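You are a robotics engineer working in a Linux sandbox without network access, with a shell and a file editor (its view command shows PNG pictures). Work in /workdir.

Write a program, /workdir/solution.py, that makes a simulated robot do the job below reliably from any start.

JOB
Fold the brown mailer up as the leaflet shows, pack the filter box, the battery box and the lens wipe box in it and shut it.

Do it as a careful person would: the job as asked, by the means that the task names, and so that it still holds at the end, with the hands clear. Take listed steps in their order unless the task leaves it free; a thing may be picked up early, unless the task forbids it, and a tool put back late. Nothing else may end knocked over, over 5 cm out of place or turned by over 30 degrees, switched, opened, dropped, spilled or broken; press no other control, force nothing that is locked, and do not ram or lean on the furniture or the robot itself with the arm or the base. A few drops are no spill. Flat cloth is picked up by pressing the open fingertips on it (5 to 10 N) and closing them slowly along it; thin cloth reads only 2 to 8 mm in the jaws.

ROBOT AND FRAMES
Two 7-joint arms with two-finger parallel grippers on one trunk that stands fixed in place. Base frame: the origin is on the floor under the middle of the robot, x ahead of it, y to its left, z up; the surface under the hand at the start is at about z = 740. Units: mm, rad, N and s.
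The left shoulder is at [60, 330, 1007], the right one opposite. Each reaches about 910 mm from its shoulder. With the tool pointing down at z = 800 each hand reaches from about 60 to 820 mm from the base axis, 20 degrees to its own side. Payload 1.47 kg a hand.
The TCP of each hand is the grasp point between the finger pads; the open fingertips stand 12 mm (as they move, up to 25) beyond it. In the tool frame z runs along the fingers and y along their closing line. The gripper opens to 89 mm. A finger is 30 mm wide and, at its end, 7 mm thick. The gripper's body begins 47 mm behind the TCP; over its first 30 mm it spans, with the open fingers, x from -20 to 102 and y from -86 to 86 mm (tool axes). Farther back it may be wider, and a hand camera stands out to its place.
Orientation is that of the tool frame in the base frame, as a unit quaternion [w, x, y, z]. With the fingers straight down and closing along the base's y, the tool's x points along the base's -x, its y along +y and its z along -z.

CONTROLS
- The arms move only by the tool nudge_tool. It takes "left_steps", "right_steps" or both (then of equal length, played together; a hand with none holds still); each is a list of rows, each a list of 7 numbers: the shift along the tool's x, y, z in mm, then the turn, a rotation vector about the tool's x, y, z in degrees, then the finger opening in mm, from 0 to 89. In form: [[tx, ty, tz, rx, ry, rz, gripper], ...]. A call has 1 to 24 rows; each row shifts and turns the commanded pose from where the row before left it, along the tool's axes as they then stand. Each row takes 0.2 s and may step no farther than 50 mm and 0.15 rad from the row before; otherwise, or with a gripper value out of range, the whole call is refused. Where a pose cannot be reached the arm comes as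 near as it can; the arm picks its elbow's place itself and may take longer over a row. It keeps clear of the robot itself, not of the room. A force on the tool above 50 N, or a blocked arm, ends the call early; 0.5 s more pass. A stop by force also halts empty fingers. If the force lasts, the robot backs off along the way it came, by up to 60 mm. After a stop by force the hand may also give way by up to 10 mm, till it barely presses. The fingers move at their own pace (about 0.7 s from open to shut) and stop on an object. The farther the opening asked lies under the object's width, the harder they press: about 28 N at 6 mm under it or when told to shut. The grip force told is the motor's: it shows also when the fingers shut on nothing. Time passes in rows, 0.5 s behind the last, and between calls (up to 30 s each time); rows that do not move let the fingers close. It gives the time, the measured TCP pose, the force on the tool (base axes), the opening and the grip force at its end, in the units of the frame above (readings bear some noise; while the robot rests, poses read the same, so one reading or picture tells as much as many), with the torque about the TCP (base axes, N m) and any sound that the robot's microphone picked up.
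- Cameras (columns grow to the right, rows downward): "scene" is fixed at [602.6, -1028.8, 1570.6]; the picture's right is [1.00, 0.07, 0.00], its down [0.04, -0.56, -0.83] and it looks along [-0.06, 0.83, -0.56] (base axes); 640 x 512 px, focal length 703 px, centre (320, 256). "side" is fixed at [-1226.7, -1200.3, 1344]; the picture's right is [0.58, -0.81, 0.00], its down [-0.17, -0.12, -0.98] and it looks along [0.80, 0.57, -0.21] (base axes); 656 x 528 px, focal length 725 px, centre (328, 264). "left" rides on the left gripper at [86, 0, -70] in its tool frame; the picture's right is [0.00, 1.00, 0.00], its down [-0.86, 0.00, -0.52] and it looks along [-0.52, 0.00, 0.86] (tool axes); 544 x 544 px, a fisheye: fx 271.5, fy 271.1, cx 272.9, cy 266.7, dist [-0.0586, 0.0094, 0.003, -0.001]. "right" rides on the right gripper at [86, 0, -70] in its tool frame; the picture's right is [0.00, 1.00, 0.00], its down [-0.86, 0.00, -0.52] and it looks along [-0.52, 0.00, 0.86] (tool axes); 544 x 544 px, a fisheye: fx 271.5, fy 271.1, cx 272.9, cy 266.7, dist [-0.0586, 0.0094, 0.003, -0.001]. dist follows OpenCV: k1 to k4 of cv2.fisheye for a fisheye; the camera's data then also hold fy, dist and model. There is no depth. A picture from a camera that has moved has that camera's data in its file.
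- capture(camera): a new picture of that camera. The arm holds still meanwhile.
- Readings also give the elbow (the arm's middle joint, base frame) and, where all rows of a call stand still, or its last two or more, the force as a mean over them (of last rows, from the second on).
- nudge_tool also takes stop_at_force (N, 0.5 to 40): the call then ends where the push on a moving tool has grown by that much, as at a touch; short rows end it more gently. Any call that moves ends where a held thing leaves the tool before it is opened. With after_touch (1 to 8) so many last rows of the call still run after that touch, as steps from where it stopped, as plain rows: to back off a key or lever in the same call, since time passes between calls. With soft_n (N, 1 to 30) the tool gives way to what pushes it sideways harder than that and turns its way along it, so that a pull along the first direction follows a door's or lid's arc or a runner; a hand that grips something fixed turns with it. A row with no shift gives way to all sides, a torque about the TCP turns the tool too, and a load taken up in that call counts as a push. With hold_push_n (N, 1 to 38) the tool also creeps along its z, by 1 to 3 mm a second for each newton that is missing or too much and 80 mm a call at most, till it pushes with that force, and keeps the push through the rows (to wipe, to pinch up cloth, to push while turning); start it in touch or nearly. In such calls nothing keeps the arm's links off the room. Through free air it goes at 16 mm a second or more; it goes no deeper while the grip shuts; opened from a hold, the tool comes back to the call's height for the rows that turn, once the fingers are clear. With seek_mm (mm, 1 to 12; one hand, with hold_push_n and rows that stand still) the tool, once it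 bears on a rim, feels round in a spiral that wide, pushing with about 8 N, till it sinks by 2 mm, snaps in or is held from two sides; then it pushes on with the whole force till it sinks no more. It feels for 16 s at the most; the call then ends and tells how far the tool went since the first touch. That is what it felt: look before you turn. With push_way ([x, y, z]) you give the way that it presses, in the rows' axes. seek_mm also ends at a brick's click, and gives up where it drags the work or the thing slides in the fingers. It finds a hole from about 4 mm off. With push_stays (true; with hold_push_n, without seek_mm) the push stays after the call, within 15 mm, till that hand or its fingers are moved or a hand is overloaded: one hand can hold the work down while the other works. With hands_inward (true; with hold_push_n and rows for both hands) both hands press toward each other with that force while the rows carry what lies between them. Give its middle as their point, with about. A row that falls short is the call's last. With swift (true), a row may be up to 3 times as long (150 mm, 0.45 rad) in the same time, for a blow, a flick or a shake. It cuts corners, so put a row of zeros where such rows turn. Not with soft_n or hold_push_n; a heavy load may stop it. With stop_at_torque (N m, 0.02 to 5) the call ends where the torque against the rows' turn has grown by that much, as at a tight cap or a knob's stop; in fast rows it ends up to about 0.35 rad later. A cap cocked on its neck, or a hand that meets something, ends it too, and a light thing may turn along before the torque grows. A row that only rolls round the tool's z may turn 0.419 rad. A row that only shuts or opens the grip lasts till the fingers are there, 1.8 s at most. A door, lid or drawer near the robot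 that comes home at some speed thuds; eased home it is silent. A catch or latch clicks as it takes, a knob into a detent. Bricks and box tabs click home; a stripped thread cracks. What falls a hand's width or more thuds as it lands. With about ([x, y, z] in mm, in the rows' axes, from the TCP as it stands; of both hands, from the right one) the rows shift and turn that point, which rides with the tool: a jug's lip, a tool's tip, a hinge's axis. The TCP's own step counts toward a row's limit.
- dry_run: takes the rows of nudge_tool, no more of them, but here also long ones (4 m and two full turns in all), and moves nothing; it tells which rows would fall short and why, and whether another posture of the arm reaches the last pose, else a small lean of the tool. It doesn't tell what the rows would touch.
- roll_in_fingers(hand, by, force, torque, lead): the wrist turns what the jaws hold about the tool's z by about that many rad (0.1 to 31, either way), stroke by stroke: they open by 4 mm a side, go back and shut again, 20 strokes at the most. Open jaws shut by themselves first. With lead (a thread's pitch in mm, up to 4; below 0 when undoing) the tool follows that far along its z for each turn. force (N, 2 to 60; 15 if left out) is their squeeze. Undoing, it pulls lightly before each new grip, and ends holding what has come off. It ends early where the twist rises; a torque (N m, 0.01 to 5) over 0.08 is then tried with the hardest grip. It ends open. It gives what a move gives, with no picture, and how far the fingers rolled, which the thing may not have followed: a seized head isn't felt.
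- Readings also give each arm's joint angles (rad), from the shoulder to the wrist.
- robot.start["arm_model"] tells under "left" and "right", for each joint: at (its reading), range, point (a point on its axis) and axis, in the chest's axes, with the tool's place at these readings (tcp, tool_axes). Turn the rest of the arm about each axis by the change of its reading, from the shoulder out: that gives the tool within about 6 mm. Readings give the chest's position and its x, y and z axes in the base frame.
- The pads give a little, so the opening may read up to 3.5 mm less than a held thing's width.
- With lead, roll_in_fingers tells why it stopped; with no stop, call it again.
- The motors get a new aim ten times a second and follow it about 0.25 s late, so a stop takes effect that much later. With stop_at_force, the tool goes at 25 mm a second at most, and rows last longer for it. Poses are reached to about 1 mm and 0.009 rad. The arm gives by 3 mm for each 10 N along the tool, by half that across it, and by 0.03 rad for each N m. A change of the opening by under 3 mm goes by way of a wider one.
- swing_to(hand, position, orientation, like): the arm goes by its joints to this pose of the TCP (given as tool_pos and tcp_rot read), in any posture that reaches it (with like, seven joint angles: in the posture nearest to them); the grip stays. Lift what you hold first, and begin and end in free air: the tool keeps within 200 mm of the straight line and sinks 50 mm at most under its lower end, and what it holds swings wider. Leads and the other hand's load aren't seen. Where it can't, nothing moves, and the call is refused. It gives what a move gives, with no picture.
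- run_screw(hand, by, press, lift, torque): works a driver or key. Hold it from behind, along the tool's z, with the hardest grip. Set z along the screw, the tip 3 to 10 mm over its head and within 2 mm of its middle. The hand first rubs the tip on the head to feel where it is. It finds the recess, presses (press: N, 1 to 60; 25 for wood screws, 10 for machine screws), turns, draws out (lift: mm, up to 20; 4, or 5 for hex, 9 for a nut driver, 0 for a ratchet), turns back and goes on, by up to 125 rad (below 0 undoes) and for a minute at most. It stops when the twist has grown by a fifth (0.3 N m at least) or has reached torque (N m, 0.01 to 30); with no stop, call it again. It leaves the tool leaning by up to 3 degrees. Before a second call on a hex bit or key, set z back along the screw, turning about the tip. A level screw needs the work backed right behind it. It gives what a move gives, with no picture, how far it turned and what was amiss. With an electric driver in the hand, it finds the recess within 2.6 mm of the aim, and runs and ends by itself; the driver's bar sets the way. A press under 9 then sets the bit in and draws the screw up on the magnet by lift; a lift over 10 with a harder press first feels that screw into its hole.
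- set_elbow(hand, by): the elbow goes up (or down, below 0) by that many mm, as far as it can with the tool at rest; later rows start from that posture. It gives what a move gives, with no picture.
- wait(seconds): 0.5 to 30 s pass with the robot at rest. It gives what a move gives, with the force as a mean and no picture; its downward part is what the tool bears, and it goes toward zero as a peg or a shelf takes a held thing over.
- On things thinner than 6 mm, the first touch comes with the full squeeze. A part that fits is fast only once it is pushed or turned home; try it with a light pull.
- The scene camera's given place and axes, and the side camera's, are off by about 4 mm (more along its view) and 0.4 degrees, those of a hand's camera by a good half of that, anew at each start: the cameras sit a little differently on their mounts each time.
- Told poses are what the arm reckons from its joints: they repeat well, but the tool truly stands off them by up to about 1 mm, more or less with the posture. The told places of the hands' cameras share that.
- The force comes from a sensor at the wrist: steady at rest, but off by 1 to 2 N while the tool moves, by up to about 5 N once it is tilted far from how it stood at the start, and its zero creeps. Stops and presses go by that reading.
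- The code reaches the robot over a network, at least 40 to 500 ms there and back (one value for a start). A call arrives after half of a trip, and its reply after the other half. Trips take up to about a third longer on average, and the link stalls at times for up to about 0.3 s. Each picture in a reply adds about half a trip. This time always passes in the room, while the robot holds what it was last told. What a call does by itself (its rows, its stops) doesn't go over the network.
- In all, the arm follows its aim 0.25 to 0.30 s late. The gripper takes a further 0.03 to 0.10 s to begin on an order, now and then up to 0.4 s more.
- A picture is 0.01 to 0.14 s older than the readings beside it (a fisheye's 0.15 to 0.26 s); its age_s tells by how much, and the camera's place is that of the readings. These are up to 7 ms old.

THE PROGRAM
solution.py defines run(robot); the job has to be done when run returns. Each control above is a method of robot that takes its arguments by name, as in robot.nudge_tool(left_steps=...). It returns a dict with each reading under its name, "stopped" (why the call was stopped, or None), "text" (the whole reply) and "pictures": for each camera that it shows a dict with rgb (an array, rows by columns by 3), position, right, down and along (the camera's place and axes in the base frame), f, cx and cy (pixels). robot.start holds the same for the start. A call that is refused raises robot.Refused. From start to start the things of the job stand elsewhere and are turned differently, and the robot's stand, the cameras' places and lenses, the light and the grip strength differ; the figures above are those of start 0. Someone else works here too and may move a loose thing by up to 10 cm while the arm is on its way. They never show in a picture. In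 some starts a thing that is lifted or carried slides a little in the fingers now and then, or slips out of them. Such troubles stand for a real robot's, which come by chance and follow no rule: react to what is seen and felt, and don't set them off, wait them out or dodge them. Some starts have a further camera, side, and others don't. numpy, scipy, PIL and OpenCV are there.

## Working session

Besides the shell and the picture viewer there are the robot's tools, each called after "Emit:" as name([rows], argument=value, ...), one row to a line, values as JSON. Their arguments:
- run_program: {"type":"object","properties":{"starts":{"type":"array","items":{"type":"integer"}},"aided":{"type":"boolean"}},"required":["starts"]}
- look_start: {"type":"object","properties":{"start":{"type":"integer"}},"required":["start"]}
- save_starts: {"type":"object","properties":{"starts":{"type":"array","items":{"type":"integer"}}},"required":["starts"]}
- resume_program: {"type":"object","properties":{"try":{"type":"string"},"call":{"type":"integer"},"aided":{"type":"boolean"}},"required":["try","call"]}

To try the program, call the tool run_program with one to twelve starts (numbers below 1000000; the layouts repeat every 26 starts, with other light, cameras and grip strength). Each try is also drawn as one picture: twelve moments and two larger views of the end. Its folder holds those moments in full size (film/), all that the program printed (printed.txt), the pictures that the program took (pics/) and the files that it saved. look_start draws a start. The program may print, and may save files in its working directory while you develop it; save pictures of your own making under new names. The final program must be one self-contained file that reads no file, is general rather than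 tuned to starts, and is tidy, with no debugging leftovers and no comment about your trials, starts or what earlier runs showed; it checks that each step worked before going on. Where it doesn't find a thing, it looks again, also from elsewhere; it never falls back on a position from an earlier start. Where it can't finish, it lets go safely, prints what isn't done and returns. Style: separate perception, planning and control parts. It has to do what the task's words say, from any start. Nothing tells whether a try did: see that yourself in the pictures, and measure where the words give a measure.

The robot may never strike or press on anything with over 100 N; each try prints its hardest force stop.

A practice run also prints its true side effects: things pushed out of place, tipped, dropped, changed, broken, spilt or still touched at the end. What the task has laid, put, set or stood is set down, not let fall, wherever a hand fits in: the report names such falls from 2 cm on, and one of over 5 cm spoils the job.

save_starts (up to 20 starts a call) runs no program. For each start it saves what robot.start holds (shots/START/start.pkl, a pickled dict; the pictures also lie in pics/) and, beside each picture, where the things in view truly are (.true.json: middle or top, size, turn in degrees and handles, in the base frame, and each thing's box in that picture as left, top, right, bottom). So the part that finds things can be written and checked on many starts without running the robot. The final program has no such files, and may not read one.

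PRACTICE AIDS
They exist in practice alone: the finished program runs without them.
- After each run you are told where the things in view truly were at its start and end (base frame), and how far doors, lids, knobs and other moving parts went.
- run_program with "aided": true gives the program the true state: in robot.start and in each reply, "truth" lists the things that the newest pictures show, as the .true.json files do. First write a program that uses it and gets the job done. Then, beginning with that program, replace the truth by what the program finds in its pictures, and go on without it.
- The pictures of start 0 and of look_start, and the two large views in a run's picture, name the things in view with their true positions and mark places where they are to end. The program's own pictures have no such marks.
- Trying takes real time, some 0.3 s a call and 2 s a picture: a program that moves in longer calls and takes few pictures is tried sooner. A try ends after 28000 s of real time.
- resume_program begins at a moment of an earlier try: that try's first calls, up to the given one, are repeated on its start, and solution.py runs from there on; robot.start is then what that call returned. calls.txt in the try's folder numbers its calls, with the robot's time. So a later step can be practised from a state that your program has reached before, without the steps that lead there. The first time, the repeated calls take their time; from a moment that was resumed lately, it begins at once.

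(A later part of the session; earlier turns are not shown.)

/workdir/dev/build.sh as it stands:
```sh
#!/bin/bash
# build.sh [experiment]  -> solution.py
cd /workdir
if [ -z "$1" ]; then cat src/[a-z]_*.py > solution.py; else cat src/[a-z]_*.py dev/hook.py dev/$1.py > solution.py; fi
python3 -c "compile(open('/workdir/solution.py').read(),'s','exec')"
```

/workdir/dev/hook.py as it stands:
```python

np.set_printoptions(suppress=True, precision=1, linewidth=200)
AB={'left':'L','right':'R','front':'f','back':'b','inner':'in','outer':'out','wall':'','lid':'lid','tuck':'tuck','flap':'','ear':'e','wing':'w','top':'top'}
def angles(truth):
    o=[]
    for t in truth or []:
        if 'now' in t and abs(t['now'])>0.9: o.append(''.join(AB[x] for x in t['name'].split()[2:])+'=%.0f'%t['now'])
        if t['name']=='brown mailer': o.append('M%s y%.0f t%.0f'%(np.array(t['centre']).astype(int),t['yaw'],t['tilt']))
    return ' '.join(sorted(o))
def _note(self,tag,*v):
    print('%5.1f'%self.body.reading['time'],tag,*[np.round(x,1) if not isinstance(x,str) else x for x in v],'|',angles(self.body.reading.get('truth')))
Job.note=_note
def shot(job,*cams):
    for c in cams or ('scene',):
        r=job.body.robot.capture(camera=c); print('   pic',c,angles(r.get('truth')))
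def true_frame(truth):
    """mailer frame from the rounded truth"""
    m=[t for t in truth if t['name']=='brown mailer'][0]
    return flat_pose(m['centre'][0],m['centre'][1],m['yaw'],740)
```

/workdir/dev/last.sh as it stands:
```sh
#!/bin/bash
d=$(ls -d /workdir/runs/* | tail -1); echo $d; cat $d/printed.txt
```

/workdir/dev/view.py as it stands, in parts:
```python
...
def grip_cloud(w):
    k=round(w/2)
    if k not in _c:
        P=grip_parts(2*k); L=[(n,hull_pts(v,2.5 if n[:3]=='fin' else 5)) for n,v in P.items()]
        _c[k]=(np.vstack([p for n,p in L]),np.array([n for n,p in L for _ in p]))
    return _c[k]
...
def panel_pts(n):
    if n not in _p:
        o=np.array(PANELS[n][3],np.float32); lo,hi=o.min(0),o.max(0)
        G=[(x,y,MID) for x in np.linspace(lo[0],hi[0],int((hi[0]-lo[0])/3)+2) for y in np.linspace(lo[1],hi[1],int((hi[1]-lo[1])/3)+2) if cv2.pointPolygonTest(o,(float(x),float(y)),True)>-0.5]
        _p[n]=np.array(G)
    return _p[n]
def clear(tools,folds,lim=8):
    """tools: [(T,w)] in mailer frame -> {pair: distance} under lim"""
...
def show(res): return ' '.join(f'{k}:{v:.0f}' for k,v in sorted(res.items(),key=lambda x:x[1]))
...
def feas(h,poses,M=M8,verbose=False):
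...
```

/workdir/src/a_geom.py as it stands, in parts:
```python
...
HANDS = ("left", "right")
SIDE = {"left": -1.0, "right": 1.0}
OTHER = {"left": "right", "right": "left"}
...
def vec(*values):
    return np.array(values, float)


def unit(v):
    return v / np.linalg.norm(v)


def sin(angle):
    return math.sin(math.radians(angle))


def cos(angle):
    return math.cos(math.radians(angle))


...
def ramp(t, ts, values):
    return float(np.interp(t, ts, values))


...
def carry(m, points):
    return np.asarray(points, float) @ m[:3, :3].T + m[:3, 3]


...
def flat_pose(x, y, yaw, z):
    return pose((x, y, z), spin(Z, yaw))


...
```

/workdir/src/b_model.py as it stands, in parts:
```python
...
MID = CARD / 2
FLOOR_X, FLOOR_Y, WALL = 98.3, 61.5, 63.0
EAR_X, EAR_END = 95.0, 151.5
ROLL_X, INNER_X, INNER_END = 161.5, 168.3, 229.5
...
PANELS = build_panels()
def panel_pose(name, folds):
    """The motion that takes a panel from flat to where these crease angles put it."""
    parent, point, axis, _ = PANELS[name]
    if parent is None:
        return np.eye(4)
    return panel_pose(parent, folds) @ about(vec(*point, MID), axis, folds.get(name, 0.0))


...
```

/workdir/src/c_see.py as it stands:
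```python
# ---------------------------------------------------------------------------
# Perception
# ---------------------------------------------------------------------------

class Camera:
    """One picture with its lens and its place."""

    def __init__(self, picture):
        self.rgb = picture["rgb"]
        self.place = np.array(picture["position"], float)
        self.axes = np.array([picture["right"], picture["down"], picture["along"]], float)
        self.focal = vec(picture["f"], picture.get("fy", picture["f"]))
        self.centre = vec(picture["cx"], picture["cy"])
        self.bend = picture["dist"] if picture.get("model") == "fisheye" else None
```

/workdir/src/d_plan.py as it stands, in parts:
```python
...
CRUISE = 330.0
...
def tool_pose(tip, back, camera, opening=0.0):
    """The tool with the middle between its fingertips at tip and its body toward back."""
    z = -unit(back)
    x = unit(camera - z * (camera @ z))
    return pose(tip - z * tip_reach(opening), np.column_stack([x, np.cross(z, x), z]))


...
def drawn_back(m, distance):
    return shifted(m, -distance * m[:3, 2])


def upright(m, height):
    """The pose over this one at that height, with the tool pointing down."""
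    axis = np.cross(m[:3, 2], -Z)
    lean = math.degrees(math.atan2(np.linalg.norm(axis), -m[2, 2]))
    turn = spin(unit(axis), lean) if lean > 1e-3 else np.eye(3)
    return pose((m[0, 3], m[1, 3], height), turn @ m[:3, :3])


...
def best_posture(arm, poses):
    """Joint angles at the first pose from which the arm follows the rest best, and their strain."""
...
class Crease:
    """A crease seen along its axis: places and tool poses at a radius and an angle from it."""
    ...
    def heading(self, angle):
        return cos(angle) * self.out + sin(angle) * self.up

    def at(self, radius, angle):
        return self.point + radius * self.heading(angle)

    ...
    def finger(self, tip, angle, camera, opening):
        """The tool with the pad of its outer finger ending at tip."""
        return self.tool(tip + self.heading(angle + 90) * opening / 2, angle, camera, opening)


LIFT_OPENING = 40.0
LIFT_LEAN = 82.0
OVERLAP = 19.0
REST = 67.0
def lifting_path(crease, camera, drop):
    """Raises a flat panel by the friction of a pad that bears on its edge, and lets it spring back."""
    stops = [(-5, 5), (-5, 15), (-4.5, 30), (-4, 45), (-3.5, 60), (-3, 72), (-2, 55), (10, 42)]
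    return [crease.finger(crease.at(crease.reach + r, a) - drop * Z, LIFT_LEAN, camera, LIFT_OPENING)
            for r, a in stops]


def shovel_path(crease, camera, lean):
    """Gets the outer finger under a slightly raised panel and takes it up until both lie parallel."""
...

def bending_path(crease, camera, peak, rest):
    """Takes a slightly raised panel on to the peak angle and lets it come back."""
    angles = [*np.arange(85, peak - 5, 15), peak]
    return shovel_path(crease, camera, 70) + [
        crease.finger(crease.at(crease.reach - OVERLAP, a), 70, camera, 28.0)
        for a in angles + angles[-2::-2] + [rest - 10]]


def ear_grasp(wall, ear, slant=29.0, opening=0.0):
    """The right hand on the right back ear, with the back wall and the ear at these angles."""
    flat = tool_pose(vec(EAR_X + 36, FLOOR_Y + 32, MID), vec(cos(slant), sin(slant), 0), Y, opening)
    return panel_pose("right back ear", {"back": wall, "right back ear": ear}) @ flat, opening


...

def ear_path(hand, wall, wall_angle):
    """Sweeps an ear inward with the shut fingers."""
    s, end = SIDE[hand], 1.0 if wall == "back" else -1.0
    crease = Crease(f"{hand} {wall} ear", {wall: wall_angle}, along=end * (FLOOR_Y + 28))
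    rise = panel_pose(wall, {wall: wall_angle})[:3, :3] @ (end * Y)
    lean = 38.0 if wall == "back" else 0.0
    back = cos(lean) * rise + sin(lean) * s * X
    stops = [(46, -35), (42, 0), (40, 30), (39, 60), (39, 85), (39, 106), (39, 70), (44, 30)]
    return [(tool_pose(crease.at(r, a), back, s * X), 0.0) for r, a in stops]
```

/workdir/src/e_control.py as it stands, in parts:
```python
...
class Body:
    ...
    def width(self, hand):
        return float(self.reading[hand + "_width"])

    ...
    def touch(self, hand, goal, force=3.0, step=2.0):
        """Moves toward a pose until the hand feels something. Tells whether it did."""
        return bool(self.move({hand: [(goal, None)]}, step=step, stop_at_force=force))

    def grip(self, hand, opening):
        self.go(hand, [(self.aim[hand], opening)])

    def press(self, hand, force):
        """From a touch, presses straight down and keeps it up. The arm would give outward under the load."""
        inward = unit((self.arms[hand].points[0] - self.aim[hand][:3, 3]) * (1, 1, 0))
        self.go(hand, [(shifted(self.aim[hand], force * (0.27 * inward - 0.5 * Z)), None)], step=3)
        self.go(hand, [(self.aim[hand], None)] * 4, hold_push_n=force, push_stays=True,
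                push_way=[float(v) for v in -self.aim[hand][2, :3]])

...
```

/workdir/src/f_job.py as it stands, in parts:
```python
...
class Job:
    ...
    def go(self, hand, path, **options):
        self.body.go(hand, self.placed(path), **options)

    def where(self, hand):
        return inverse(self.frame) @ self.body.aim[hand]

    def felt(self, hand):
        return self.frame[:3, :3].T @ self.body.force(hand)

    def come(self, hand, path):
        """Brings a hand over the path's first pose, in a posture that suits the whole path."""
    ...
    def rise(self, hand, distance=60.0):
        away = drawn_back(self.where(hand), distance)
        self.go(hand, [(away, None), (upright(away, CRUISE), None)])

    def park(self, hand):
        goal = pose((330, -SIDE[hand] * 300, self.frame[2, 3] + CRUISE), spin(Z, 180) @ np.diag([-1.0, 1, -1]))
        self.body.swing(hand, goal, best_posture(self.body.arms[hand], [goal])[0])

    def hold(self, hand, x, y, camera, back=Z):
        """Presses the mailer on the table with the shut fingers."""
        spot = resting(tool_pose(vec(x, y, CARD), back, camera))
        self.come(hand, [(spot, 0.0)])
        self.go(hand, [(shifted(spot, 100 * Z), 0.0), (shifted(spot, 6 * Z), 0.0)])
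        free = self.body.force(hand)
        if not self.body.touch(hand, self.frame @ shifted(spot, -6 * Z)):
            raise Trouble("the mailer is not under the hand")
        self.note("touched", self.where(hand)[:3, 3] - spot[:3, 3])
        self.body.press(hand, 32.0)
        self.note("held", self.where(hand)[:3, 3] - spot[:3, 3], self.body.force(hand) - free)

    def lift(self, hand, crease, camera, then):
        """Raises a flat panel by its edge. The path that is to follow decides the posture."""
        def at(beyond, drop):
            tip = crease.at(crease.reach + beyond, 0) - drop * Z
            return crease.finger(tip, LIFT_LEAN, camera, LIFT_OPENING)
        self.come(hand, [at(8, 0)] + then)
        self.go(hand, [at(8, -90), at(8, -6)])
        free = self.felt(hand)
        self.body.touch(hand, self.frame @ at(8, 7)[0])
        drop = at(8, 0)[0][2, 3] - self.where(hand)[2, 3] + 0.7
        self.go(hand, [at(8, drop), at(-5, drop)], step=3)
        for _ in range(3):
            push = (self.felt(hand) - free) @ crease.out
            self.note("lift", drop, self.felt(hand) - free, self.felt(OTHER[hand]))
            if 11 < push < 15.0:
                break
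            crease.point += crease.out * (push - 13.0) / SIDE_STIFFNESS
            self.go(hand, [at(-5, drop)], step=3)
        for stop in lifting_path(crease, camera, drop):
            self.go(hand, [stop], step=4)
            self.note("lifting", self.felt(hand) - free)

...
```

Emit:
resume_program(try="018_start8", call=11, aided=true)

```text
start 8: the program ran to its end; ended at 31 s after 3 calls; force stops 0; side effects: spares box is still touched; spares box front is still touched; picture: runs/020_start8/film.png
truly, at the start (base frame, mm): brown mailer middle [519.0, -3.0, 741.0], turned -88.0 degrees; filter box middle [422.0, 283.0, 748.0], turned 164.0 degrees; brown mailer inside top [523.0, -2.0, 743.0], turned -88.0 degrees; battery box middle [412.0, -294.0, 751.0], turned -157.0 degrees; lens wipe box middle [686.0, -254.0, 749.0], turned 56.0 degrees; brown mailer right inner wall middle [526.0, -202.0, 741.0], turned to 0.0 degrees (shut 90.0, open 0.0); brown mailer right wall top middle [525.0, -167.0, 741.0], turned to 0.0 degrees (shut 90.0, open 0.0); brown mailer right front ear middle [432.0, -128.0, 741.0], turned to -0.0 degrees (shut 90.0, open 0.0); brown mailer right outer wall middle [524.0, -133.0, 741.0], turned to 0.0 degrees (shut 90.0, open 0.0); brown mailer right back ear middle [615.0, -122.0, 741.0], turned to 0.0 degrees (shut 90.0, open 0.0); brown mailer left front ear middle [423.0, 116.0, 741.0], turned to -0.0 degrees (shut 90.0, open 0.0); brown mailer front wall middle [426.0, -6.0, 741.0], turned to 0.0 degrees (shut 90.0, open 0.0); brown mailer left outer wall middle [515.0, 127.0, 741.0], turned to 0.0 degrees (shut 90.0, open 0.0); brown mailer left wall top middle [513.0, 162.0, 741.0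], turned to 0.0 degrees (shut 90.0, open 0.0); brown mailer left inner wall middle [512.0, 196.0, 741.0], turned to 0.0 degrees (shut 90.0, open 0.0); brown mailer right lid wing middle [708.0, -106.0, 741.0], turned to 0.0 degrees (shut 90.0, open 0.0)
truly, at the end (base frame, mm): brown mailer middle [521.0, -3.0, 741.0], turned -88.0 degrees; filter box middle [422.0, 283.0, 748.0], turned 164.0 degrees; brown mailer inside top [525.0, -3.0, 743.0], turned -88.0 degrees; battery box middle [412.0, -294.0, 751.0], turned -157.0 degrees; lens wipe box middle [686.0, -254.0, 749.0], turned 56.0 degrees; brown mailer front wall middle [431.0, -7.0, 754.0], turned to 23.4 degrees (shut 90.0, open 0.0); brown mailer back wall middle [614.0, 1.0, 741.0], turned to 0.0 degrees (shut 90.0, open 0.0); brown mailer right front ear middle [437.0, -129.0, 754.0], turned to 0.0 degrees (shut 90.0, open 0.0); brown mailer right outer wall middle [526.0, -133.0, 742.0], turned to 0.0 degrees (shut 90.0, open 0.0); brown mailer right back ear middle [618.0, -121.0, 742.0], turned to 0.1 degrees (shut 90.0, open 0.0); brown mailer left back ear middle [607.0, 123.0, 742.0], turned to 0.0 degrees (shut 90.0, open 0.0); brown mailer left outer wall middle [515.0, 127.0, 742.0], turned to 0.2 degrees (shut 90.0, open 0.0); brown mailer lid middle [705.0, 5.0, 742.0], turned to -0.0 degrees (shut 90.0, open 0.0); brown mailer left front ear middle [426.0, 116.0, 754.0], turned to 0.0 degrees (shut 90.0, open 0.0); brown mailer right wall top middle [528.0, -167.0, 742.0], turned to -0.0 degrees (shut 90.0, open 0.0); brown mailer left wall top middle [514.0, 162.0, 742.0], turned to -0.0 degrees (shut 90.0, open 0.0)
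truly, parts that move: brown mailer right inner wall turns from 90 (shut) to 0 (open) degrees: 0 at the start, 0 to 0 on the way, 0 at the end; brown mailer right wall top turns from 90 (shut) to 0 (open) degrees: 0 at the start, 0 to 0 on the way, -0 at the end; brown mailer right front ear turns from 90 (shut) to 0 (open) degrees: -0 at the start, -0 to -0 on the way, 0 at the end; brown mailer right outer wall turns from 90 (shut) to 0 (open) degrees: 0 at the start, 0 to 0 on the way, 0 at the end; brown mailer right back ear turns from 90 (shut) to 0 (open) degrees: 0 at the start, 0 to 0.1 on the way, 0.1 at the end; brown mailer left front ear turns from 90 (shut) to 0 (open) degrees: -0 at the start, -0 to -0 on the way, 0 at the end; brown mailer front wall turns from 90 (shut) to 0 (open) degrees: 0 at the start, 0 to 23.4 on the way, 23.4 at the end; brown mailer left outer wall turns from 90 (shut) to 0 (open) degrees: 0 at the start, 0 to 0.2 on the way, 0.2 at the end
start 27.5 [ 5.4 35.9 29.2 -1.8 -2.3 31.1] [  29.9 -105.1   27.3    1.   -13.4    7.3] M[519  -3 741] y-88 t0
up 28.5 [ 5.4 37.  29.2 -2.  -1.4 32.1] [  30.7 -104.1   28.4    0.6   -9.9   -0.3] M[521  -3 741] y-88 t0 f=1
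up 29.7 [ 5.3 37.1 29.2 -1.4 -0.9 32. ] [  30.7 -102.9   38.7    0.6  -10.    -1.4] M[521  -3 741] y-88 t0 f=10
up 31.1 [ 5.3 37.2 29.2 -1.4 -0.8 31.9] [ 30.8 -98.5  52.6   0.4  -9.9   0.1] M[521  -3 741] y-88 t0 f=23
```

```bash
cd /workdir; python3 - <<'E'
s=open('src/d_plan.py').read()
a=s.index('def ear_grasp'); b=s.index('def ear_path')
s=s[:a]+'''def ear_grasp(wall, wall_angle, ear_angle, opening=0.0):
    """The right hand on a wall's right ear, slanted so that it keeps off the table."""
    end, ear = END[wall], f"right {wall} ear"
    flat = tool_pose(vec(EAR_X + 36, end * (FLOOR_Y + 32), MID), vec(cos(29), end * sin(29), 0), end * Y, opening)
    return panel_pose(ear, {wall: wall_angle, ear: ear_angle}) @ flat, opening


def wall_path(wall):
    """Overbends a wall by its ear, which has to lie flat by the time the wall is upright."""
    up = [(angle, ramp(angle, (0, 90), (60, 0))) for angle in (10, 20, 30, 45, 60, 75, 90, 105, 120, 132)]
    down = [(110, 0), (90, 0), (REST, 14)]
    return [ear_grasp(wall, *angles) for angles in up + down]


'''+s[b:]
open('src/d_plan.py','w').write(s)
s=open('src/a_geom.py').read()
s=s.replace('OTHER = ','END = {"front": -1.0, "back": 1.0}\nOTHER = ')
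open('src/a_geom.py','w').write(s)
E
cat > /tmp/t.py <<'E'
exec(open('/workdir/dev/view.py').read())
def cost(h,poses,M):
    P=[M@p for p in poses]; P=[upright(P[0],740+CRUISE)]+P
    return float(round(best_posture(ARM[h],P)[1],1))
for wall in END:
    e=END[wall]; c=Crease(f'right {wall} ear',along=e*87.5)
    P=[c.finger(c.at(64,0),82,e*Y,40)[0]]+[p for p,_ in shovel_path(c,e*Y,60)+[ear_grasp(wall,0,60)]+wall_path(wall)]
    feas('right',P)
    for x in (460,500,525,545): print(x,[cost('right',P,flat_pose(x,y,-90,740)) for y in (50,0,-50,-100,-150,-200)])
print(show(clear([ear_grasp('front',132,0)],{'front':132,'back':60,'right back ear':12},20)))
print(show(clear([ear_grasp('back',132,0)],{'back':132,'front':67,'right front ear':12},20)))
# search back ear sweep
F={'front':67,'back':62,'left top':47,'left inner':47,'right top':47,'right inner':47}
def eval_(d,h,out,fwd,cam):
    c=Crease('right back ear',F,along=FLOOR_Y+h); worst=99; why=''
    back=vec(math.tan(math.radians(out)),-math.tan(math.radians(fwd)),1)
    for a in (-35,0,30,60,85,106):
        T=tool_pose(c.at(d+(6 if a<0 else 0),a),back,cam)
        r=clear([(T,0)],{**F,'right back ear':max(0,a+24) if a>-30 else 0},15)
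        r={k:v for k,v in r.items() if 'right back ear' not in k or 'fin' not in k}
        if r and min(r.values())<worst: worst=min(r.values()); why=f'{a} '+min(r,key=r.get)
    return round(float(worst)),why
for cam,n in ((X,'out'),(-Y,'fwd')):
  for out in (0,15,30):
    for fwd in (10,25,40):
        print(n,out,fwd,eval_(34,34,out,fwd,cam))
E
time python3 /tmp/t.py
```

```text
right cost 2.65 min [   1.61   -1.04   -2.28    1.91   -0.4    -0.65   -2.98    0.   -287.99] max [   2.53   -0.21   -0.96    2.9     0.4     1.44   -1.47    0.23 -148.35]
460 [2.2, 2.7, 1.6, 1.8, 1.6, 1.2]
500 [2.9, 1.3, 2.1, 3.0, 0.4, 0.5]
525 [2.5, 2.1, 1.2, 1.7, 2.0, 0.4]
545 [2.1, 4.8, 2.2, 1.0, 1.6, 0.5]
right cost 1.04 min [  -1.2     0.38    0.25    0.85   -0.1     0.14   -2.66    0.   -286.24] max [   0.14    1.42    1.16    2.3     0.45    1.61    0.35    0.27 -141.68]
460 [0.4, 0.4, 0.3, 0.4, 0.4, 0.3]
500 [0.5, 0.4, 0.4, 0.3, 0.4, 0.4]
525 [1.2, 0.9, 0.7, 0.8, 0.8, 1.1]
545 [7.7, 2.1, 1.5, 1.4, 1.8, 6.9]
0fin-1-right front ear:-1 0fin1-right front ear:-1 0body-right inner:7 0fin1-right outer:8 0body-table:10 0kn1-right inner:11 0box-table:13 0kn1-table:14 0fin1-right top:15 0kn1-right top:15 0fin1-right inner:17 0fin-1-right outer:18 0kn1-right outer:18 0lk1-table:20 0box-right inner:20
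0fin-1-right back ear:-1 0fin1-right back ear:-1 0body-right inner:7 0fin-1-right outer:8 0body-table:10 0kn-1-right inner:11 0box-table:13 0kn-1-table:14 0cam-right wing:14 0fin-1-right top:15 0kn-1-right top:15 0fin-1-right inner:17 0fin1-right outer:18 0kn-1-right outer:18 0lk-1-table:20 0box-right inner:20
out 0 10 (-1, '-35 0body-right wing')
out 0 25 (-1, '-35 0kn-1-right wing')
out 0 40 (1, '-35 0body-right inner')
out 15 10 (-1, '-35 0body-right wing')
out 15 25 (-1, '-35 0body-right inner')
out 15 40 (-1, '-35 0body-right inner')
out 30 10 (0, '0 0kn1-right inner')
out 30 25 (-1, '-35 0lk1-right inner')
out 30 40 (-1, '0 0kn1-right inner')
fwd 0 10 (-1, '-35 0kn1-right wing')
fwd 0 25 (1, '-35 0kn1-right wing')
fwd 0 40 (-1, '-35 0lk-1-right inner')
fwd 15 10 (0, '-35 0kn1-right wing')
fwd 15 25 (-1, '0 0kn-1-right inner')
fwd 15 40 (-1, '0 0cam-right front ear')
fwd 30 10 (-1, '30 0kn-1-right inner')
fwd 30 25 (-1, '-35 0cam-right inner')
fwd 30 40 (-1, '-35 0body-right inner')
real	0m12.329s
user	0m12.358s
sys	0m0.064s
```

```bash
cd /workdir; cat > /tmp/t.py <<'E'
exec(open('/workdir/dev/view.py').read())
F={'front':65,'back':61,'left top':47,'left inner':47,'right top':47,'right inner':47}
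obst=np.vstack([carry(panel_pose(n,F),panel_pts(n)) for n in PANELS if n!='right back ear'])
tr=cKDTree(obst); p,l=grip_cloud(0); keep=l!='wrist'; p=p[keep]; l=l[keep]; kn=np.array([x[:3]!='fin' for x in l])
def ev(T,e):
    q=carry(T,p); d=tr.query(q,distance_upper_bound=20)[0].min()-1.5
    ear=cKDTree(carry(panel_pose('right back ear',{**F,'right back ear':e}),panel_pts('right back ear')))
    return min(d,ear.query(q[kn],distance_upper_bound=20)[0].min()+2,15)
for cam,n in ((X,'out'),(-Y,'fwd'),(unit(X-Y),'diag')):
  for a,e in ((-30,0),(0,20),(25,48),(50,75),(80,105),(105,130)):
    c=Crease('right back ear',F,along=FLOOR_Y+36)
    print(n,a)
    for fwd in (-25,-10,5,20):
        print('  fwd',fwd,[int(ev(tool_pose(c.at(36,a),vec(math.tan(math.radians(out)),-math.tan(math.radians(fwd)),1),cam),e)) for out in (-15,0,10,20,30,40,50)])
E
time python3 /tmp/t.py | paste - - - - - | sed 's/  fwd//g'
```

```text
out -30	 -25 [-1, -1, -1, -1, 0, 0, 15]	 -10 [-1, -1, 0, 0, 0, 4, 12]	 5 [-1, -1, 0, 0, 1, 0, 1]	 20 [0, 0, 0, 0, 0, -1, 0]
out 0	 -25 [0, -1, 0, 0, 0, 3, 12]	 -10 [-1, -1, -1, 0, 4, 4, 4]	 5 [0, 2, 3, 0, 0, 0, 0]	 20 [12, 13, 6, 0, 0, 0, 0]
out 25	 -25 [-1, 0, 0, -1, 3, 2, 0]	 -10 [-1, -1, 0, 0, 0, 0, 0]	 5 [14, 15, 11, 5, 0, 0, 0]	 20 [15, 14, 10, 3, -1, -1, 0]
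out 50	 -25 [-1, -1, -1, 0, 0, 5, 0]	 -10 [7, 9, 8, 8, 9, 3, -1]	 5 [15, 15, 15, 15, 9, 1, -1]	 20 [13, 14, 15, 14, 6, 0, 0]
out 80	 -25 [-1, 0, 0, -1, 0, 0, 6]	 -10 [15, 15, 15, 14, 14, 14, 9]	 5 [15, 15, 15, 15, 15, 15, 7]	 20 [15, 15, 15, 15, 14, 5, 2]
out 105	 -25 [-1, 0, -1, 0, -1, 0, 0]	 -10 [14, 15, 14, 12, 11, 11, 7]	 5 [15, 15, 15, 15, 15, 15, 3]	 20 [15, 15, 15, 15, 15, 8, 0]
fwd -30	 -25 [-1, -1, -1, 0, -1, 0, 10]	 -10 [-1, -1, 0, -1, 0, 0, 11]	 5 [-1, 0, 0, -1, 1, 7, 10]	 20 [0, 0, 3, 1, 0, 0, 3]
fwd 0	 -25 [-1, -1, -1, 0, 0, 0, 9]	 -10 [-1, 0, 0, 2, 7, 10, 9]	 5 [2, 7, 4, 2, 2, 3, 3]	 20 [13, 5, 0, 0, 0, 0, -1]
fwd 25	 -25 [-1, 0, -1, 0, 1, 5, 3]	 -10 [-1, 0, 0, 1, 0, 0, 0]	 5 [14, 15, 10, 3, 0, -1, 0]	 20 [15, 12, 5, 0, 0, 0, -1]
fwd 50	 -25 [-1, -1, -1, 0, 0, 0, 0]	 -10 [1, 4, 3, 4, 4, 0, 0]	 5 [15, 15, 15, 11, 3, 0, 0]	 20 [13, 14, 15, 8, 0, -1, 0]
fwd 80	 -25 [0, -1, 0, 0, 0, 0, 0]	 -10 [9, 12, 10, 8, 10, 2, 0]	 5 [15, 15, 15, 15, 12, 2, 0]	 20 [15, 15, 15, 15, 9, 0, 0]
fwd 105	 -25 [-1, 0, 0, 0, 0, 0, 0]	 -10 [8, 11, 9, 7, 5, 6, 0]	 5 [15, 15, 15, 15, 15, 6, 0]	 20 [15, 15, 15, 15, 14, 3, 0]
diag -30	 -25 [-1, 0, -1, 0, 0, 1, 9]	 -10 [-1, -1, -1, -1, 0, 10, 12]	 5 [0, 0, -1, 0, 4, 11, 8]	 20 [0, 5, 11, 6, 2, 1, 0]
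diag 0	 -25 [-1, -1, -1, 0, 2, 14, 11]	 -10 [-1, -1, -1, 0, 0, 7, 3]	 5 [2, 5, 12, 9, 4, 0, 0]	 20 [13, 11, 6, 1, 0, 0, 0]
diag 25	 -25 [0, 0, -1, 0, 0, 3, 2]	 -10 [0, 0, -1, 0, 5, 0, 0]	 5 [15, 15, 9, 3, 0, 0, 0]	 20 [15, 13, 6, 0, 0, 0, 0]
diag 50	 -25 [-1, -1, 0, -1, 0, 0, 1]	 -10 [4, 7, 7, 10, 3, 0, 0]	 5 [15, 15, 15, 9, 1, 0, 0]	 20 [13, 14, 15, 9, 2, 0, 0]
diag 80	 -25 [0, -1, -1, 0, 0, -1, 4]	 -10 [12, 15, 14, 12, 13, 4, 0]	 5 [15, 15, 15, 15, 12, 1, 0]	 20 [15, 15, 15, 15, 13, 2, 0]
diag 105	 -25 [-1, -1, -1, -1, -1, 0, -1]	 -10 [11, 15, 13, 12, 10, 7, 0]	 5 [15, 15, 15, 15, 15, 7, 0]	 20 [15, 15, 15, 10, 5, 5, 0]
real	0m4.673s
user	0m4.578s
sys	0m0.114s
```

```bash
cd /workdir; cat > /tmp/t.py <<'E'
exec(open('/workdir/dev/view.py').read())
import itertools
p,l=grip_cloud(0); keep=l!='wrist'; p=p[keep]
res=[]
trs=[]
for b in (56,64):
    F={'front':65,'back':b,'left top':47,'left inner':47,'right top':47,'right inner':47}
    trs.append(cKDTree(np.vstack([carry(panel_pose(n,F),panel_pts(n)) for n in PANELS])))
for cam in (-20,-45,-70):
 for out,fwd in itertools.product((5,15,25,35),(0,10,20)):
  for x,y,z in itertools.product((135,142),(98,104,110),(30,36)):
    T=tool_pose(vec(x,y,z),vec(math.tan(math.radians(out)),-math.tan(math.radians(fwd)),1),vec(cos(cam),sin(cam),0))
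    d=min(tr.query(carry(drawn_back(T,k),p),distance_upper_bound=14)[0].min() for tr in trs for k in (0,25))-1.5
    res.append((round(float(min(d,12)),1),cam,out,fwd,x,y,z))
res.sort(reverse=True)
for r in res[:25]: print(r)
E
time python3 /tmp/t.py
```

```text
(11.2, -20, 35, 0, 142, 110, 30)
(10.2, -20, 35, 0, 142, 110, 36)
(9.9, -20, 35, 10, 142, 110, 30)
(9.7, -20, 35, 10, 142, 110, 36)
(8.0, -20, 25, 10, 142, 110, 36)
(7.8, -20, 35, 20, 142, 110, 36)
(7.7, -20, 35, 0, 135, 110, 36)
(7.1, -20, 35, 10, 135, 110, 30)
(7.0, -20, 35, 10, 135, 110, 36)
(6.4, -20, 25, 10, 135, 110, 36)
(6.0, -20, 35, 20, 142, 110, 30)
(6.0, -20, 15, 20, 142, 110, 36)
(5.8, -20, 35, 0, 135, 110, 30)
(5.7, -20, 35, 0, 142, 104, 30)
(5.3, -45, 35, 0, 142, 110, 30)
(4.9, -20, 25, 20, 135, 110, 36)
(4.8, -20, 25, 20, 142, 110, 36)
(4.7, -20, 35, 0, 142, 104, 36)
(4.5, -20, 25, 0, 142, 110, 36)
(4.4, -45, 35, 0, 142, 110, 36)
(4.3, -20, 35, 10, 142, 104, 30)
(4.2, -20, 35, 20, 135, 110, 36)
(4.2, -20, 35, 10, 142, 104, 36)
(4.2, -20, 15, 10, 142, 110, 36)
(4.1, -45, 25, 0, 142, 110, 36)
real	0m5.003s
user	0m4.848s
sys	0m0.153s
```

```bash
cd /workdir; python3 - <<'E'
s=open('src/d_plan.py').read()
a=s.index('def ear_path')
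s=s[:a]+'''def ear_path(hand, wall):
    """Sweeps an ear inward with the shut fingers, which thread between the lid's wing and the roll."""
    mirror = vec(SIDE[hand], END[wall], 1)
    stops = [((142, 110, 33), (0.65, -0.1)), ((135, 78, 32), (0.4, -0.25)), ((126, 58, 34), (0.15, -0.28)),
             ((110, 45, 39), (0.1, -0.22)), ((86, 43, 41), (0.1, -0.2)), ((110, 45, 41), (0.1, -0.2)),
             ((130, 50, 46), (0.1, -0.2))]
    path = [(tool_pose(mirror * tip, mirror * (*lean, 1), mirror * (1, -0.35, 0)), 0.0) for tip, lean in stops]
    return [(drawn_back(path[0][0], 70), 0.0)] + path


'''
open('src/d_plan.py','w').write(s)
s=open('src/f_job.py').read()
a=s.index('    def lift(')
s=s[:a]+'''    def lift(self, hand, crease, camera, pin, then):
        """Raises a flat panel by its edge. The path that is to follow decides the posture."""
        def at(beyond, drop):
            tip = crease.at(crease.reach + beyond, 0) - drop * Z
            return crease.finger(tip, LIFT_LEAN, camera, LIFT_OPENING)
        self.come(hand, [at(8, 0)] + then)
        self.go(hand, [at(8, -90), at(8, -6)])
        free = self.felt(hand)
        self.body.touch(hand, self.frame @ at(8, 7)[0])
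        drop = at(8, 0)[0][2, 3] - self.where(hand)[2, 3] + 0.7
        self.go(hand, [at(8, drop), at(-5, drop)], step=3)
        for _ in range(3):
            push = (self.felt(hand) - free) @ crease.out
            self.note("lift", drop, self.felt(hand) - free, self.felt(OTHER[hand]))
            if abs(push - pin) < 1.5:
                break
            crease.point += crease.out * (push - pin) / 2.0
            self.go(hand, [at(-5, drop)], step=3)
        path = lifting_path(crease, camera, drop)
        self.go(hand, path[:3], step=4)
        self.note("lifting", self.felt(hand) - free)
        self.go(hand, path[3:6], step=4)
        self.note("lifting", self.felt(hand) - free)
        self.go(hand, path[6:], step=6)
        self.note("lifted")

    def raise_wall(self, wall):
        end = END[wall]
        crease = Crease(f"right {wall} ear", along=end * (FLOOR_Y + 26))
        turn = wall_path(wall)
        self.hold("left", -20, end * (FLOOR_Y + 22), -X)
        self.lift("right", crease, end * Y, 8.0, turn)
        self.go("right", shovel_path(crease, end * Y, 60) + [ear_grasp(wall, 0, 60, LIFT_OPENING)], step=8)
        self.body.grip("right", 0)
        self.note("grasp", self.body.width("right"))
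        self.rise("left")
        self.park("left")
        self.go("right", turn[:-3], step=10, turn=5)
        self.note("peak")
        self.go("right", turn[-3:], step=10, turn=5)
        self.body.grip("right", 30)
        self.note("open")
        self.rise("right")
        self.note("risen")

    def crease_roll(self, hand):
        crease = Crease(f"{hand} inner")
        self.hold(OTHER[hand], -SIDE[hand] * 50, 0, -SIDE[hand] * X)
        self.lift(hand, crease, -Y, 9.0, roll_path(crease))
        for stop in roll_path(crease):
            self.go(hand, [stop], step=8)
            self.note("bend", self.felt(hand))
        self.rise(hand)
        self.rise(OTHER[hand])

    def fold_ear(self, hand, wall):
        path = ear_path(hand, wall)
        self.come(hand, path)
        self.go(hand, path[:2])
        for stop in path[2:]:
            self.go(hand, [stop], step=8)
            self.note("ear", self.felt(hand))
        self.rise(hand)

'''
s=s.replace("self.body.press(hand, 32.0)","self.body.press(hand, 24.0)")
open('src/f_job.py','w').write(s)
s=open('src/d_plan.py').read()
a=s.index('def bending_path'); b=s.index('def ear_grasp')
s=s[:a]+'''def roll_path(crease):
    """Folds a slightly raised inner wall right over onto its outer wall and lets it come back."""
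    angles = [85, 100, 120, 140, 160, 180]
    hinge = [crease.point + (INNER_X - ROLL_X) * (crease.heading(a / 2) - crease.out) for a in angles]
    over = [crease.finger(point + (crease.reach - OVERLAP) * crease.heading(a), 70, -Y, 28.0)
            for point, a in zip(hinge, angles)]
    return shovel_path(crease, -Y, 70) + over + over[-2::-1]


'''+s[b:]
open('src/d_plan.py','w').write(s)
E
cat > dev/x1.py <<'E'
def run(robot):
    job=Job(robot); job.frame=flat_pose(519.3,-2.6,-87.8,740)
    def re():
        t=robot.capture(camera='scene')['truth']; print('   ',angles(t)); job.frame=true_frame(t)
    try:
        job.park('right')
        job.raise_wall('front'); job.park('right'); re()
        job.raise_wall('back'); job.park('right'); re()
        job.crease_roll('right'); job.park('left'); job.park('right'); re()
        job.crease_roll('left'); job.park('left'); job.park('right'); re()
    except Trouble as e: print('TROUBLE',e); shot(job)
E
dev/build.sh x1
cat > /tmp/t.py <<'E'
exec(open('/workdir/dev/view.py').read())
for h in HANDS:
    c=Crease(f'{h} inner')
    feas(h,[c.finger(c.at(69,0),82,-Y,40)[0]]+[p for p,_ in roll_path(c)])
    for w in END: feas(h,[p for p,_ in ear_path(h,w)])
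E
python3 /tmp/t.py
```

```text
left cost 5.83 min [ -0.87  -0.07   0.66   1.8   -0.22   0.41  -3.05   0.   319.01] max [ -0.46   0.54   0.99   2.32   0.08   1.39  -2.75   0.28 418.52]
left cost 0.33 min [  0.41  -0.36  -0.4    2.04  -0.01   0.71   0.59   0.   249.45] max [  0.8    0.39  -0.02   2.56   1.07   1.39   1.63   0.29 371.73]
left cost 0.35 min [  0.58   0.35  -0.81   1.3    0.31   0.38   1.29   0.   191.11] max [  1.22   0.62  -0.5    2.17   1.19   1.53   2.03   0.27 287.99]
right cost 5.14 min [  -0.87    0.      0.65    1.74   -0.25    0.48   -3.05    0.   -278.25] max [  -0.48    0.59    0.98    2.24    0.02    1.4    -2.79    0.25 -168.33]
right cost 0.24 min [   0.4    -0.32   -0.38    2.01   -0.01    0.78    0.55    0.   -280.4 ] max [   0.76    0.4    -0.05    2.48    0.99    1.39    1.52    0.21 -105.9 ]
right cost 0.26 min [  -0.26    0.34   -0.07    1.21   -0.09    0.26    1.56    0.   -273.61] max [   0.52    0.64    0.39    2.19    0.58    1.53    2.23    0.24 -105.17]
```

Emit:
run_program(starts=[8], aided=true)

```text
start 8: the program ran to its end; ended at 237 s after 119 calls; force stops 0; side effects: none; picture: runs/021_start8/film.png
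truly, at the start (base frame, mm): brown mailer middle [519.0, -3.0, 741.0], turned -88.0 degrees; filter box middle [422.0, 283.0, 748.0], turned 164.0 degrees; brown mailer inside top [523.0, -2.0, 743.0], turned -88.0 degrees; battery box middle [412.0, -294.0, 751.0], turned -157.0 degrees; lens wipe box middle [686.0, -254.0, 749.0], turned 56.0 degrees; brown mailer right inner wall middle [526.0, -202.0, 741.0], turned to 0.0 degrees (shut 90.0, open 0.0); brown mailer right wall top middle [525.0, -167.0, 741.0], turned to 0.0 degrees (shut 90.0, open 0.0); brown mailer right front ear middle [432.0, -128.0, 741.0], turned to -0.0 degrees (shut 90.0, open 0.0); brown mailer right outer wall middle [524.0, -133.0, 741.0], turned to 0.0 degrees (shut 90.0, open 0.0); brown mailer right back ear middle [615.0, -122.0, 741.0], turned to 0.0 degrees (shut 90.0, open 0.0); brown mailer left front ear middle [423.0, 116.0, 741.0], turned to -0.0 degrees (shut 90.0, open 0.0); brown mailer front wall middle [426.0, -6.0, 741.0], turned to 0.0 degrees (shut 90.0, open 0.0); brown mailer left outer wall middle [515.0, 127.0, 741.0], turned to 0.0 degrees (shut 90.0, open 0.0); brown mailer left wall top middle [513.0, 162.0, 741.0], turned to 0.0 degrees (shut 90.0, open 0.0); brown mailer left inner wall middle [512.0, 196.0, 741.0], turned to 0.0 degrees (shut 90.0, open 0.0); brown mailer right lid wing middle [708.0, -106.0, 741.0], turned to 0.0 degrees (shut 90.0, open 0.0)
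truly, at the end (base frame, mm): brown mailer middle [519.0, -4.0, 742.0], turned -88.0 degrees; filter box middle [422.0, 283.0, 748.0], turned 164.0 degrees; brown mailer inside top [523.0, -4.0, 743.0], turned -88.0 degrees; battery box middle [412.0, -294.0, 751.0], turned -157.0 degrees; lens wipe box middle [686.0, -254.0, 749.0], turned 56.0 degrees; brown mailer right front ear middle [448.0, -128.0, 770.0], turned to 10.6 degrees (shut 90.0, open 0.0); brown mailer left front ear middle [436.0, 116.0, 766.0], turned to 0.1 degrees (shut 90.0, open 0.0); brown mailer left inner wall middle [514.0, 164.0, 774.0], turned to 81.7 degrees (shut 90.0, open 0.0); brown mailer left wall top middle [514.0, 161.0, 742.0], turned to 8.3 degrees (shut 90.0, open 0.0); brown mailer right wall top middle [524.0, -169.0, 743.0], turned to 19.2 degrees (shut 90.0, open 0.0); brown mailer right inner wall middle [523.0, -141.0, 747.0], turned to 154.3 degrees (shut 90.0, open 0.0); brown mailer right outer wall middle [523.0, -134.0, 742.0], turned to -0.7 degrees (shut 90.0, open 0.0); brown mailer left outer wall middle [515.0, 126.0, 741.0], turned to 0.2 degrees (shut 90.0, open 0.0); brown mailer front wall middle [439.0, -6.0, 767.0], turned to 55.0 degrees (shut 90.0, open 0.0); brown mailer left lid wing middle [652.0, 111.0, 840.0], turned to 0.1 degrees (shut 90.0, open 0.0); brown mailer right back ear middle [597.0, -123.0, 770.0], turned to 13.1 degrees (shut 90.0, open 0.0)
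truly, parts that move: brown mailer right inner wall turns from 90 (shut) to 0 (open) degrees: 0 at the start, 0 to 154.7 on the way, 154.3 at the end; brown mailer right wall top turns from 90 (shut) to 0 (open) degrees: 0 at the start, 0 to 25.8 on the way, 19.2 at the end; brown mailer right front ear turns from 90 (shut) to 0 (open) degrees: -0 at the start, -0 to 68.7 on the way, 10.6 at the end; brown mailer right outer wall turns from 90 (shut) to 0 (open) degrees: 0 at the start, -1.3 to 11.8 on the way, -0.7 at the end; brown mailer right back ear turns from 90 (shut) to 0 (open) degrees: 0 at the start, -0.1 to 72.1 on the way, 13.1 at the end; brown mailer left front ear turns from 90 (shut) to 0 (open) degrees: -0 at the start, -0 to 0.1 on the way, 0.1 at the end; brown mailer front wall turns from 90 (shut) to 0 (open) degrees: 0 at the start, -0.1 to 132 on the way, 55 at the end; brown mailer left outer wall turns from 90 (shut) to 0 (open) degrees: 0 at the start, 0 to 2.2 on the way, 0.2 at the end
3 Rfe=11 Rin=154 Rout=-1 Rtop=19 f=56
185.2 touched [-0.3  0.7  0.7] | M[519  -3 742] y-88 t0 Rbe=13 Rfe=12 Rin=155 Rtop=20 b=54 f=55
188.1 held [-0.2  0.4  0.1] [-4.1 -1.5 24.6] | M[519  -3 741] y-88 t0 Rbe=13 Rfe=12 Rin=155 Rtop=20 b=54 f=55
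198.4 lift 1.1 [-5.3 -1.5  3.5] [-0.2 -2.3 22.6] | M[519  -3 741] y-88 t0 Rbe=13 Rfe=11 Rin=155 Rtop=20 b=54 f=55
199.3 lift 1.1 [-8.2 -1.9  3.6] [ 0.3 -2.5 22.9] | M[519  -3 741] y-88 t0 Rbe=13 Rfe=11 Rin=155 Rtop=20 b=54 f=55
201.7 lifting [-8.3 -1.   2. ] | Lin=13 Ltop=13 M[519  -4 741] y-88 t0 Rbe=13 Rfe=11 Rin=155 Rtop=20 b=54 f=55
204.7 lifting [-1.5  0.1 -0.7] | Lin=61 Lout=2 Ltop=10 M[519  -4 741] y-88 t0 Rbe=13 Rfe=11 Rin=155 b=54 f=55
206.7 lifted | Lin=29 M[519  -4 741] y-88 t0 Rbe=13 Rfe=11 Rin=155 Rtop=20 b=53 f=55
208.7 bend [-1.5 -0.   0. ] | Lin=29 M[520  -4 741] y-88 t0 Rbe=13 Rfe=11 Rin=155 Rtop=20 b=53 f=55
210.8 bend [-1.4  0.3 -0.3] | Lin=29 M[520  -4 741] y-88 t0 Rbe=13 Rfe=11 Rin=155 Rtop=20 b=53 f=55
211.8 bend [-2.7 -0.   0. ] | Lin=34 Ltop=2 M[520  -4 741] y-88 t0 Rbe=13 Rfe=11 Rin=155 b=53 f=55
213.0 bend [-2.  -0.3 -0.6] | Lin=45 Lout=2 Ltop=6 M[520  -4 741] y-88 t0 Rbe=13 Rfe=11 Rin=154 b=53 f=55
214.2 bend [-3.2  0.9 -1.7] | Lin=57 Lout=2 Ltop=12 M[520  -4 741] y-88 t0 Rbe=13 Rfe=11 Rin=154 b=53 f=55
215.2 bend [-2.9  0.6 -1.5] | Lin=74 Lout=2 Ltop=14 M[520  -4 741] y-88 t0 Rbe=13 Rfe=11 Rin=154 b=53 f=55
216.2 bend [-2.9 -0.8 -0.7] | Lin=90 Lout=2 Ltop=13 M[520  -4 741] y-88 t0 Rbe=13 Rfe=11 Rin=154 b=53 f=55
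217.2 bend [-3.3  0.2 -0.1] | Lin=110 Lout=2 Ltop=12 M[520  -4 741] y-88 t0 Rbe=13 Rfe=11 Rin=154 b=53 f=55
218.2 bend [-3.3  0.   0.5] | Lin=131 Lout=2 Ltop=11 M[520  -4 741] y-88 t0 Rbe=13 Rfe=11 Rin=154 b=53 f=55
219.1 bend [-2.7 -0.1  0.9] | Lin=150 Ltop=10 M[520  -4 741] y-88 t0 Rbe=13 Rfe=11 Rin=154 b=53 f=55
220.1 bend [-2.1 -0.9  2.9] | Lin=154 Ltop=24 M[520  -4 741] y-88 t0 Rbe=13 Rfe=11 Rin=154 b=53 f=55
221.1 bend [-1.3  0.4  0.8] | Lin=145 Ltop=15 M[520  -4 741] y-88 t0 Rbe=13 Rfe=11 Rin=154 b=53 f=55
222.2 bend [-2.2  0.8  0. ] | Lin=129 Ltop=13 M[520  -4 741] y-88 t0 Rbe=13 Rfe=11 Rin=154 b=53 f=55
223.2 bend [-1.7  0.1 -0.1] | Lin=112 Ltop=11 M[520  -3 741] y-88 t0 Rbe=13 Rfe=11 Rin=154 b=53 f=55
224.2 bend [-1.2  0.  -0.2] | Lin=96 Ltop=10 M[520  -3 741] y-88 t0 Rbe=13 Rfe=11 Rin=154 b=53 f=55
225.2 bend [-1.2 -0.5 -0.3] | Lin=82 Ltop=8 M[520  -3 741] y-88 t0 Rbe=13 Rfe=11 Rin=154 b=53 f=55
    Lin=82 Ltop=8 M[519  -4 742] y-88 t0 Rbe=13 Rfe=11 Rin=154 Rtop=19 f=55
```

```bash
cd /workdir; dev/last.sh | head -50
```

```text
/workdir/runs/021_start8
 13.9 touched [ 0.8  0.5 -0.3] | M[519  -3 742] y-88 t0
 16.9 held [ 0.7  0.1 -0.7] [-1.3  2.5 25.2] | M[519  -3 742] y-88 t0
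 26.7 lift 1.4 [ 7.8 -1.2  4.1] [-1.8 -0.2 23. ] | M[519  -3 742] y-88 t0
 29.0 lifting [ 7.6 -0.1  2.3] | M[519  -3 742] y-88 t0 Rfe=26
 31.8 lifting [ 4.7 -2.4  8.6] | M[519  -3 742] y-88 t0 Rfe=69
 33.8 lifted | M[519  -3 742] y-88 t0 Rfe=32
 39.4 grasp 3.3 | M[519  -3 742] y-88 t0 Rfe=59
 53.0 peak | M[519  -4 742] y-88 t0 f=132
 57.6 open | M[519  -3 742] y-88 t0 Rfe=14 f=66
 60.2 risen | M[519  -3 742] y-88 t0 Rfe=14 f=66
    M[519  -3 742] y-88 t0 Rfe=14 f=66
 70.0 touched [ 0.6  0.2 -0.4] | M[519  -3 742] y-88 t0 f=66
 73.0 held [ 0.3 -0.5 -0.8] [-4.   2.5 23.7] | M[519  -3 741] y-88 t0 f=66
 81.1 lift 0.5 [ 5.6 -1.6  2.4] [-2.3 -3.9 23.7] | M[519  -3 742] y-88 t0 Rfe=14
 81.9 lift 0.5 [ 6.5 -1.3  2.5] [-2.3 -3.8 23.6] | M[519  -3 742] y-88 t0 Rfe=14
 82.7 lift 0.5 [ 7.2 -3.8  3.5] [-2.4 -3.8 23.8] | M[519  -3 742] y-88 t0 Rfe=14
 85.1 lifting [ 7.4 -2.1  2.9] | M[519  -3 742] y-88 t0 Rbe=27 Rfe=14
 87.9 lifting [ 5.  -2.6  5.7] | M[519  -3 742] y-88 t0 Rbe=72 f=66
 89.8 lifted | M[519  -3 742] y-88 t0 Rbe=34 f=66
 95.4 grasp 3.3 | M[519  -3 742] y-88 t0 Rbe=60 f=66
108.8 peak | M[518  -4 742] y-88 t0 Rfe=14 b=131 f=65
113.3 open | M[519  -4 741] y-88 t0 Rbe=14 Rfe=14 b=59 f=65
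116.0 risen | M[519  -4 741] y-88 t0 Rbe=14 Rfe=14 b=59
    M[519  -4 741] y-88 t0 Rfe=14 f=65
125.3 touched [ 0.5 -0.1 -0.4] | M[519  -4 741] y-88 t0 Rfe=14 b=59 f=65
128.3 held [ 0.3 -1.  -0.7] [-3.6  3.  24.8] | M[519  -4 741] y-88 t0 Rfe=14 b=59 f=65
138.4 lift 0.6 [ 4.9 -0.3  2.5] [-0.5 -1.4 22.6] | M[519  -4 741] y-88 t0 Rbe=14 Rfe=14 b=59 f=65
139.2 lift 0.6 [ 7.3 -0.6  3.1] [-0.6 -1.4 22.8] | M[519  -4 741] y-88 t0 Rbe=14 Rfe=14 b=59 f=65
140.0 lift 0.6 [ 7.4 -0.7  2.9] [-0.6 -1.4 22.7] | M[519  -4 741] y-88 t0 Rbe=14 Rfe=14 b=59 f=65
143.2 lifting [10.  -1.9  2.5] | M[520  -4 741] y-88 t0 Rbe=14 Rfe=14 Rin=13 Rtop=13 b=59 f=65
146.2 lifting [ 3.6 -2.2  6.3] | M[520  -4 741] y-88 t0 Rbe=14 Rfe=14 Rin=66 Rtop=8 b=59 f=65
148.2 lifted | M[520  -4 741] y-88 t0 Rbe=14 Rfe=14 Rin=30 b=59 f=65
149.3 bend [-0.4 -0.2 -0.9] | M[520  -4 741] y-88 t0 Rbe=14 Rfe=14 Rin=30 b=59 f=65
150.7 bend [-0.3 -0.1 -1. ] | M[520  -4 741] y-88 t0 Rbe=14 Rfe=14 Rin=30 b=59 f=65
151.7 bend [ 0.4  0.4 -0.8] | M[520  -4 741] y-88 t0 Rbe=14 Rfe=14 Rin=36 Rtop=2 b=59 f=65
152.9 bend [ 0.3 -0.2 -0.8] | M[520  -4 741] y-88 t0 Rbe=14 Rfe=14 Rin=45 Rout=4 Rtop=5 b=59 f=65
154.1 bend [ 0.8  0.6 -1.2] | M[520  -4 741] y-88 t0 Rbe=14 Rfe=14 Rin=54 Rout=8 Rtop=8 b=59 f=65
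155.1 bend [ 2.2  0.9 -1.2] | M[520  -4 741] y-88 t0 Rbe=17 Rfe=18 Rin=64 Rout=11 Rtop=12 b=55 f=58
156.1 bend [ 2.5  0.9 -1.2] | M[520  -4 741] y-88 t0 Rbe=18 Rfe=19 Rin=83 Rout=12 Rtop=14 b=55 f=58
157.1 bend [1.8 0.2 0. ] | M[520  -4 741] y-88 t0 Rbe=18 Rfe=18 Rin=112 Rout=10 Rtop=12 b=55 f=58
158.0 bend [1.  0.3 0. ] | M[520  -4 741] y-88 t0 Rbe=10 Rfe=10 Rin=134 Rout=5 Rtop=10 b=55 f=58
159.0 bend [0.4 0.7 0.6] | M[520  -4 741] y-88 t0 Rbe=6 Rfe=6 Rin=152 Rout=2 Rtop=9 b=55 f=58
160.0 bend [-0.1  0.6  2.6] | M[520  -4 741] y-88 t0 Rbe=13 Rfe=12 Rin=154 Rtop=26 b=55 f=58
161.0 bend [-0.4  0.4 -0.5] | M[520  -4 741] y-88 t0 Rbe=13 Rfe=12 Rin=154 Rtop=21 b=55 f=57
162.0 bend [-0.2  0.8 -1.1] | M[520  -4 741] y-88 t0 Rbe=13 Rfe=12 Rin=154 Rtop=21 b=55 f=57
163.1 bend [-0.1  0.8 -1.2] | M[520  -4 741] y-88 t0 Rbe=13 Rfe=12 Rin=154 Rtop=21 b=55 f=57
164.1 bend [-0.8  0.4 -1. ] | M[520  -4 741] y-88 t0 Rbe=13 Rfe=12 Rin=154 Rtop=21 b=55 f=56
165.1 bend [-0.3  0.6 -0.9] | M[520  -4 741] y-88 t0 Rbe=13 Rfe=12 Rin=154 Rtop=21 b=55 f=56
    M[519  -4 742] y-88 t0 Rbe=13 Rfe=11 Rin=154 Rout=-1 Rtop=19 f=56
```

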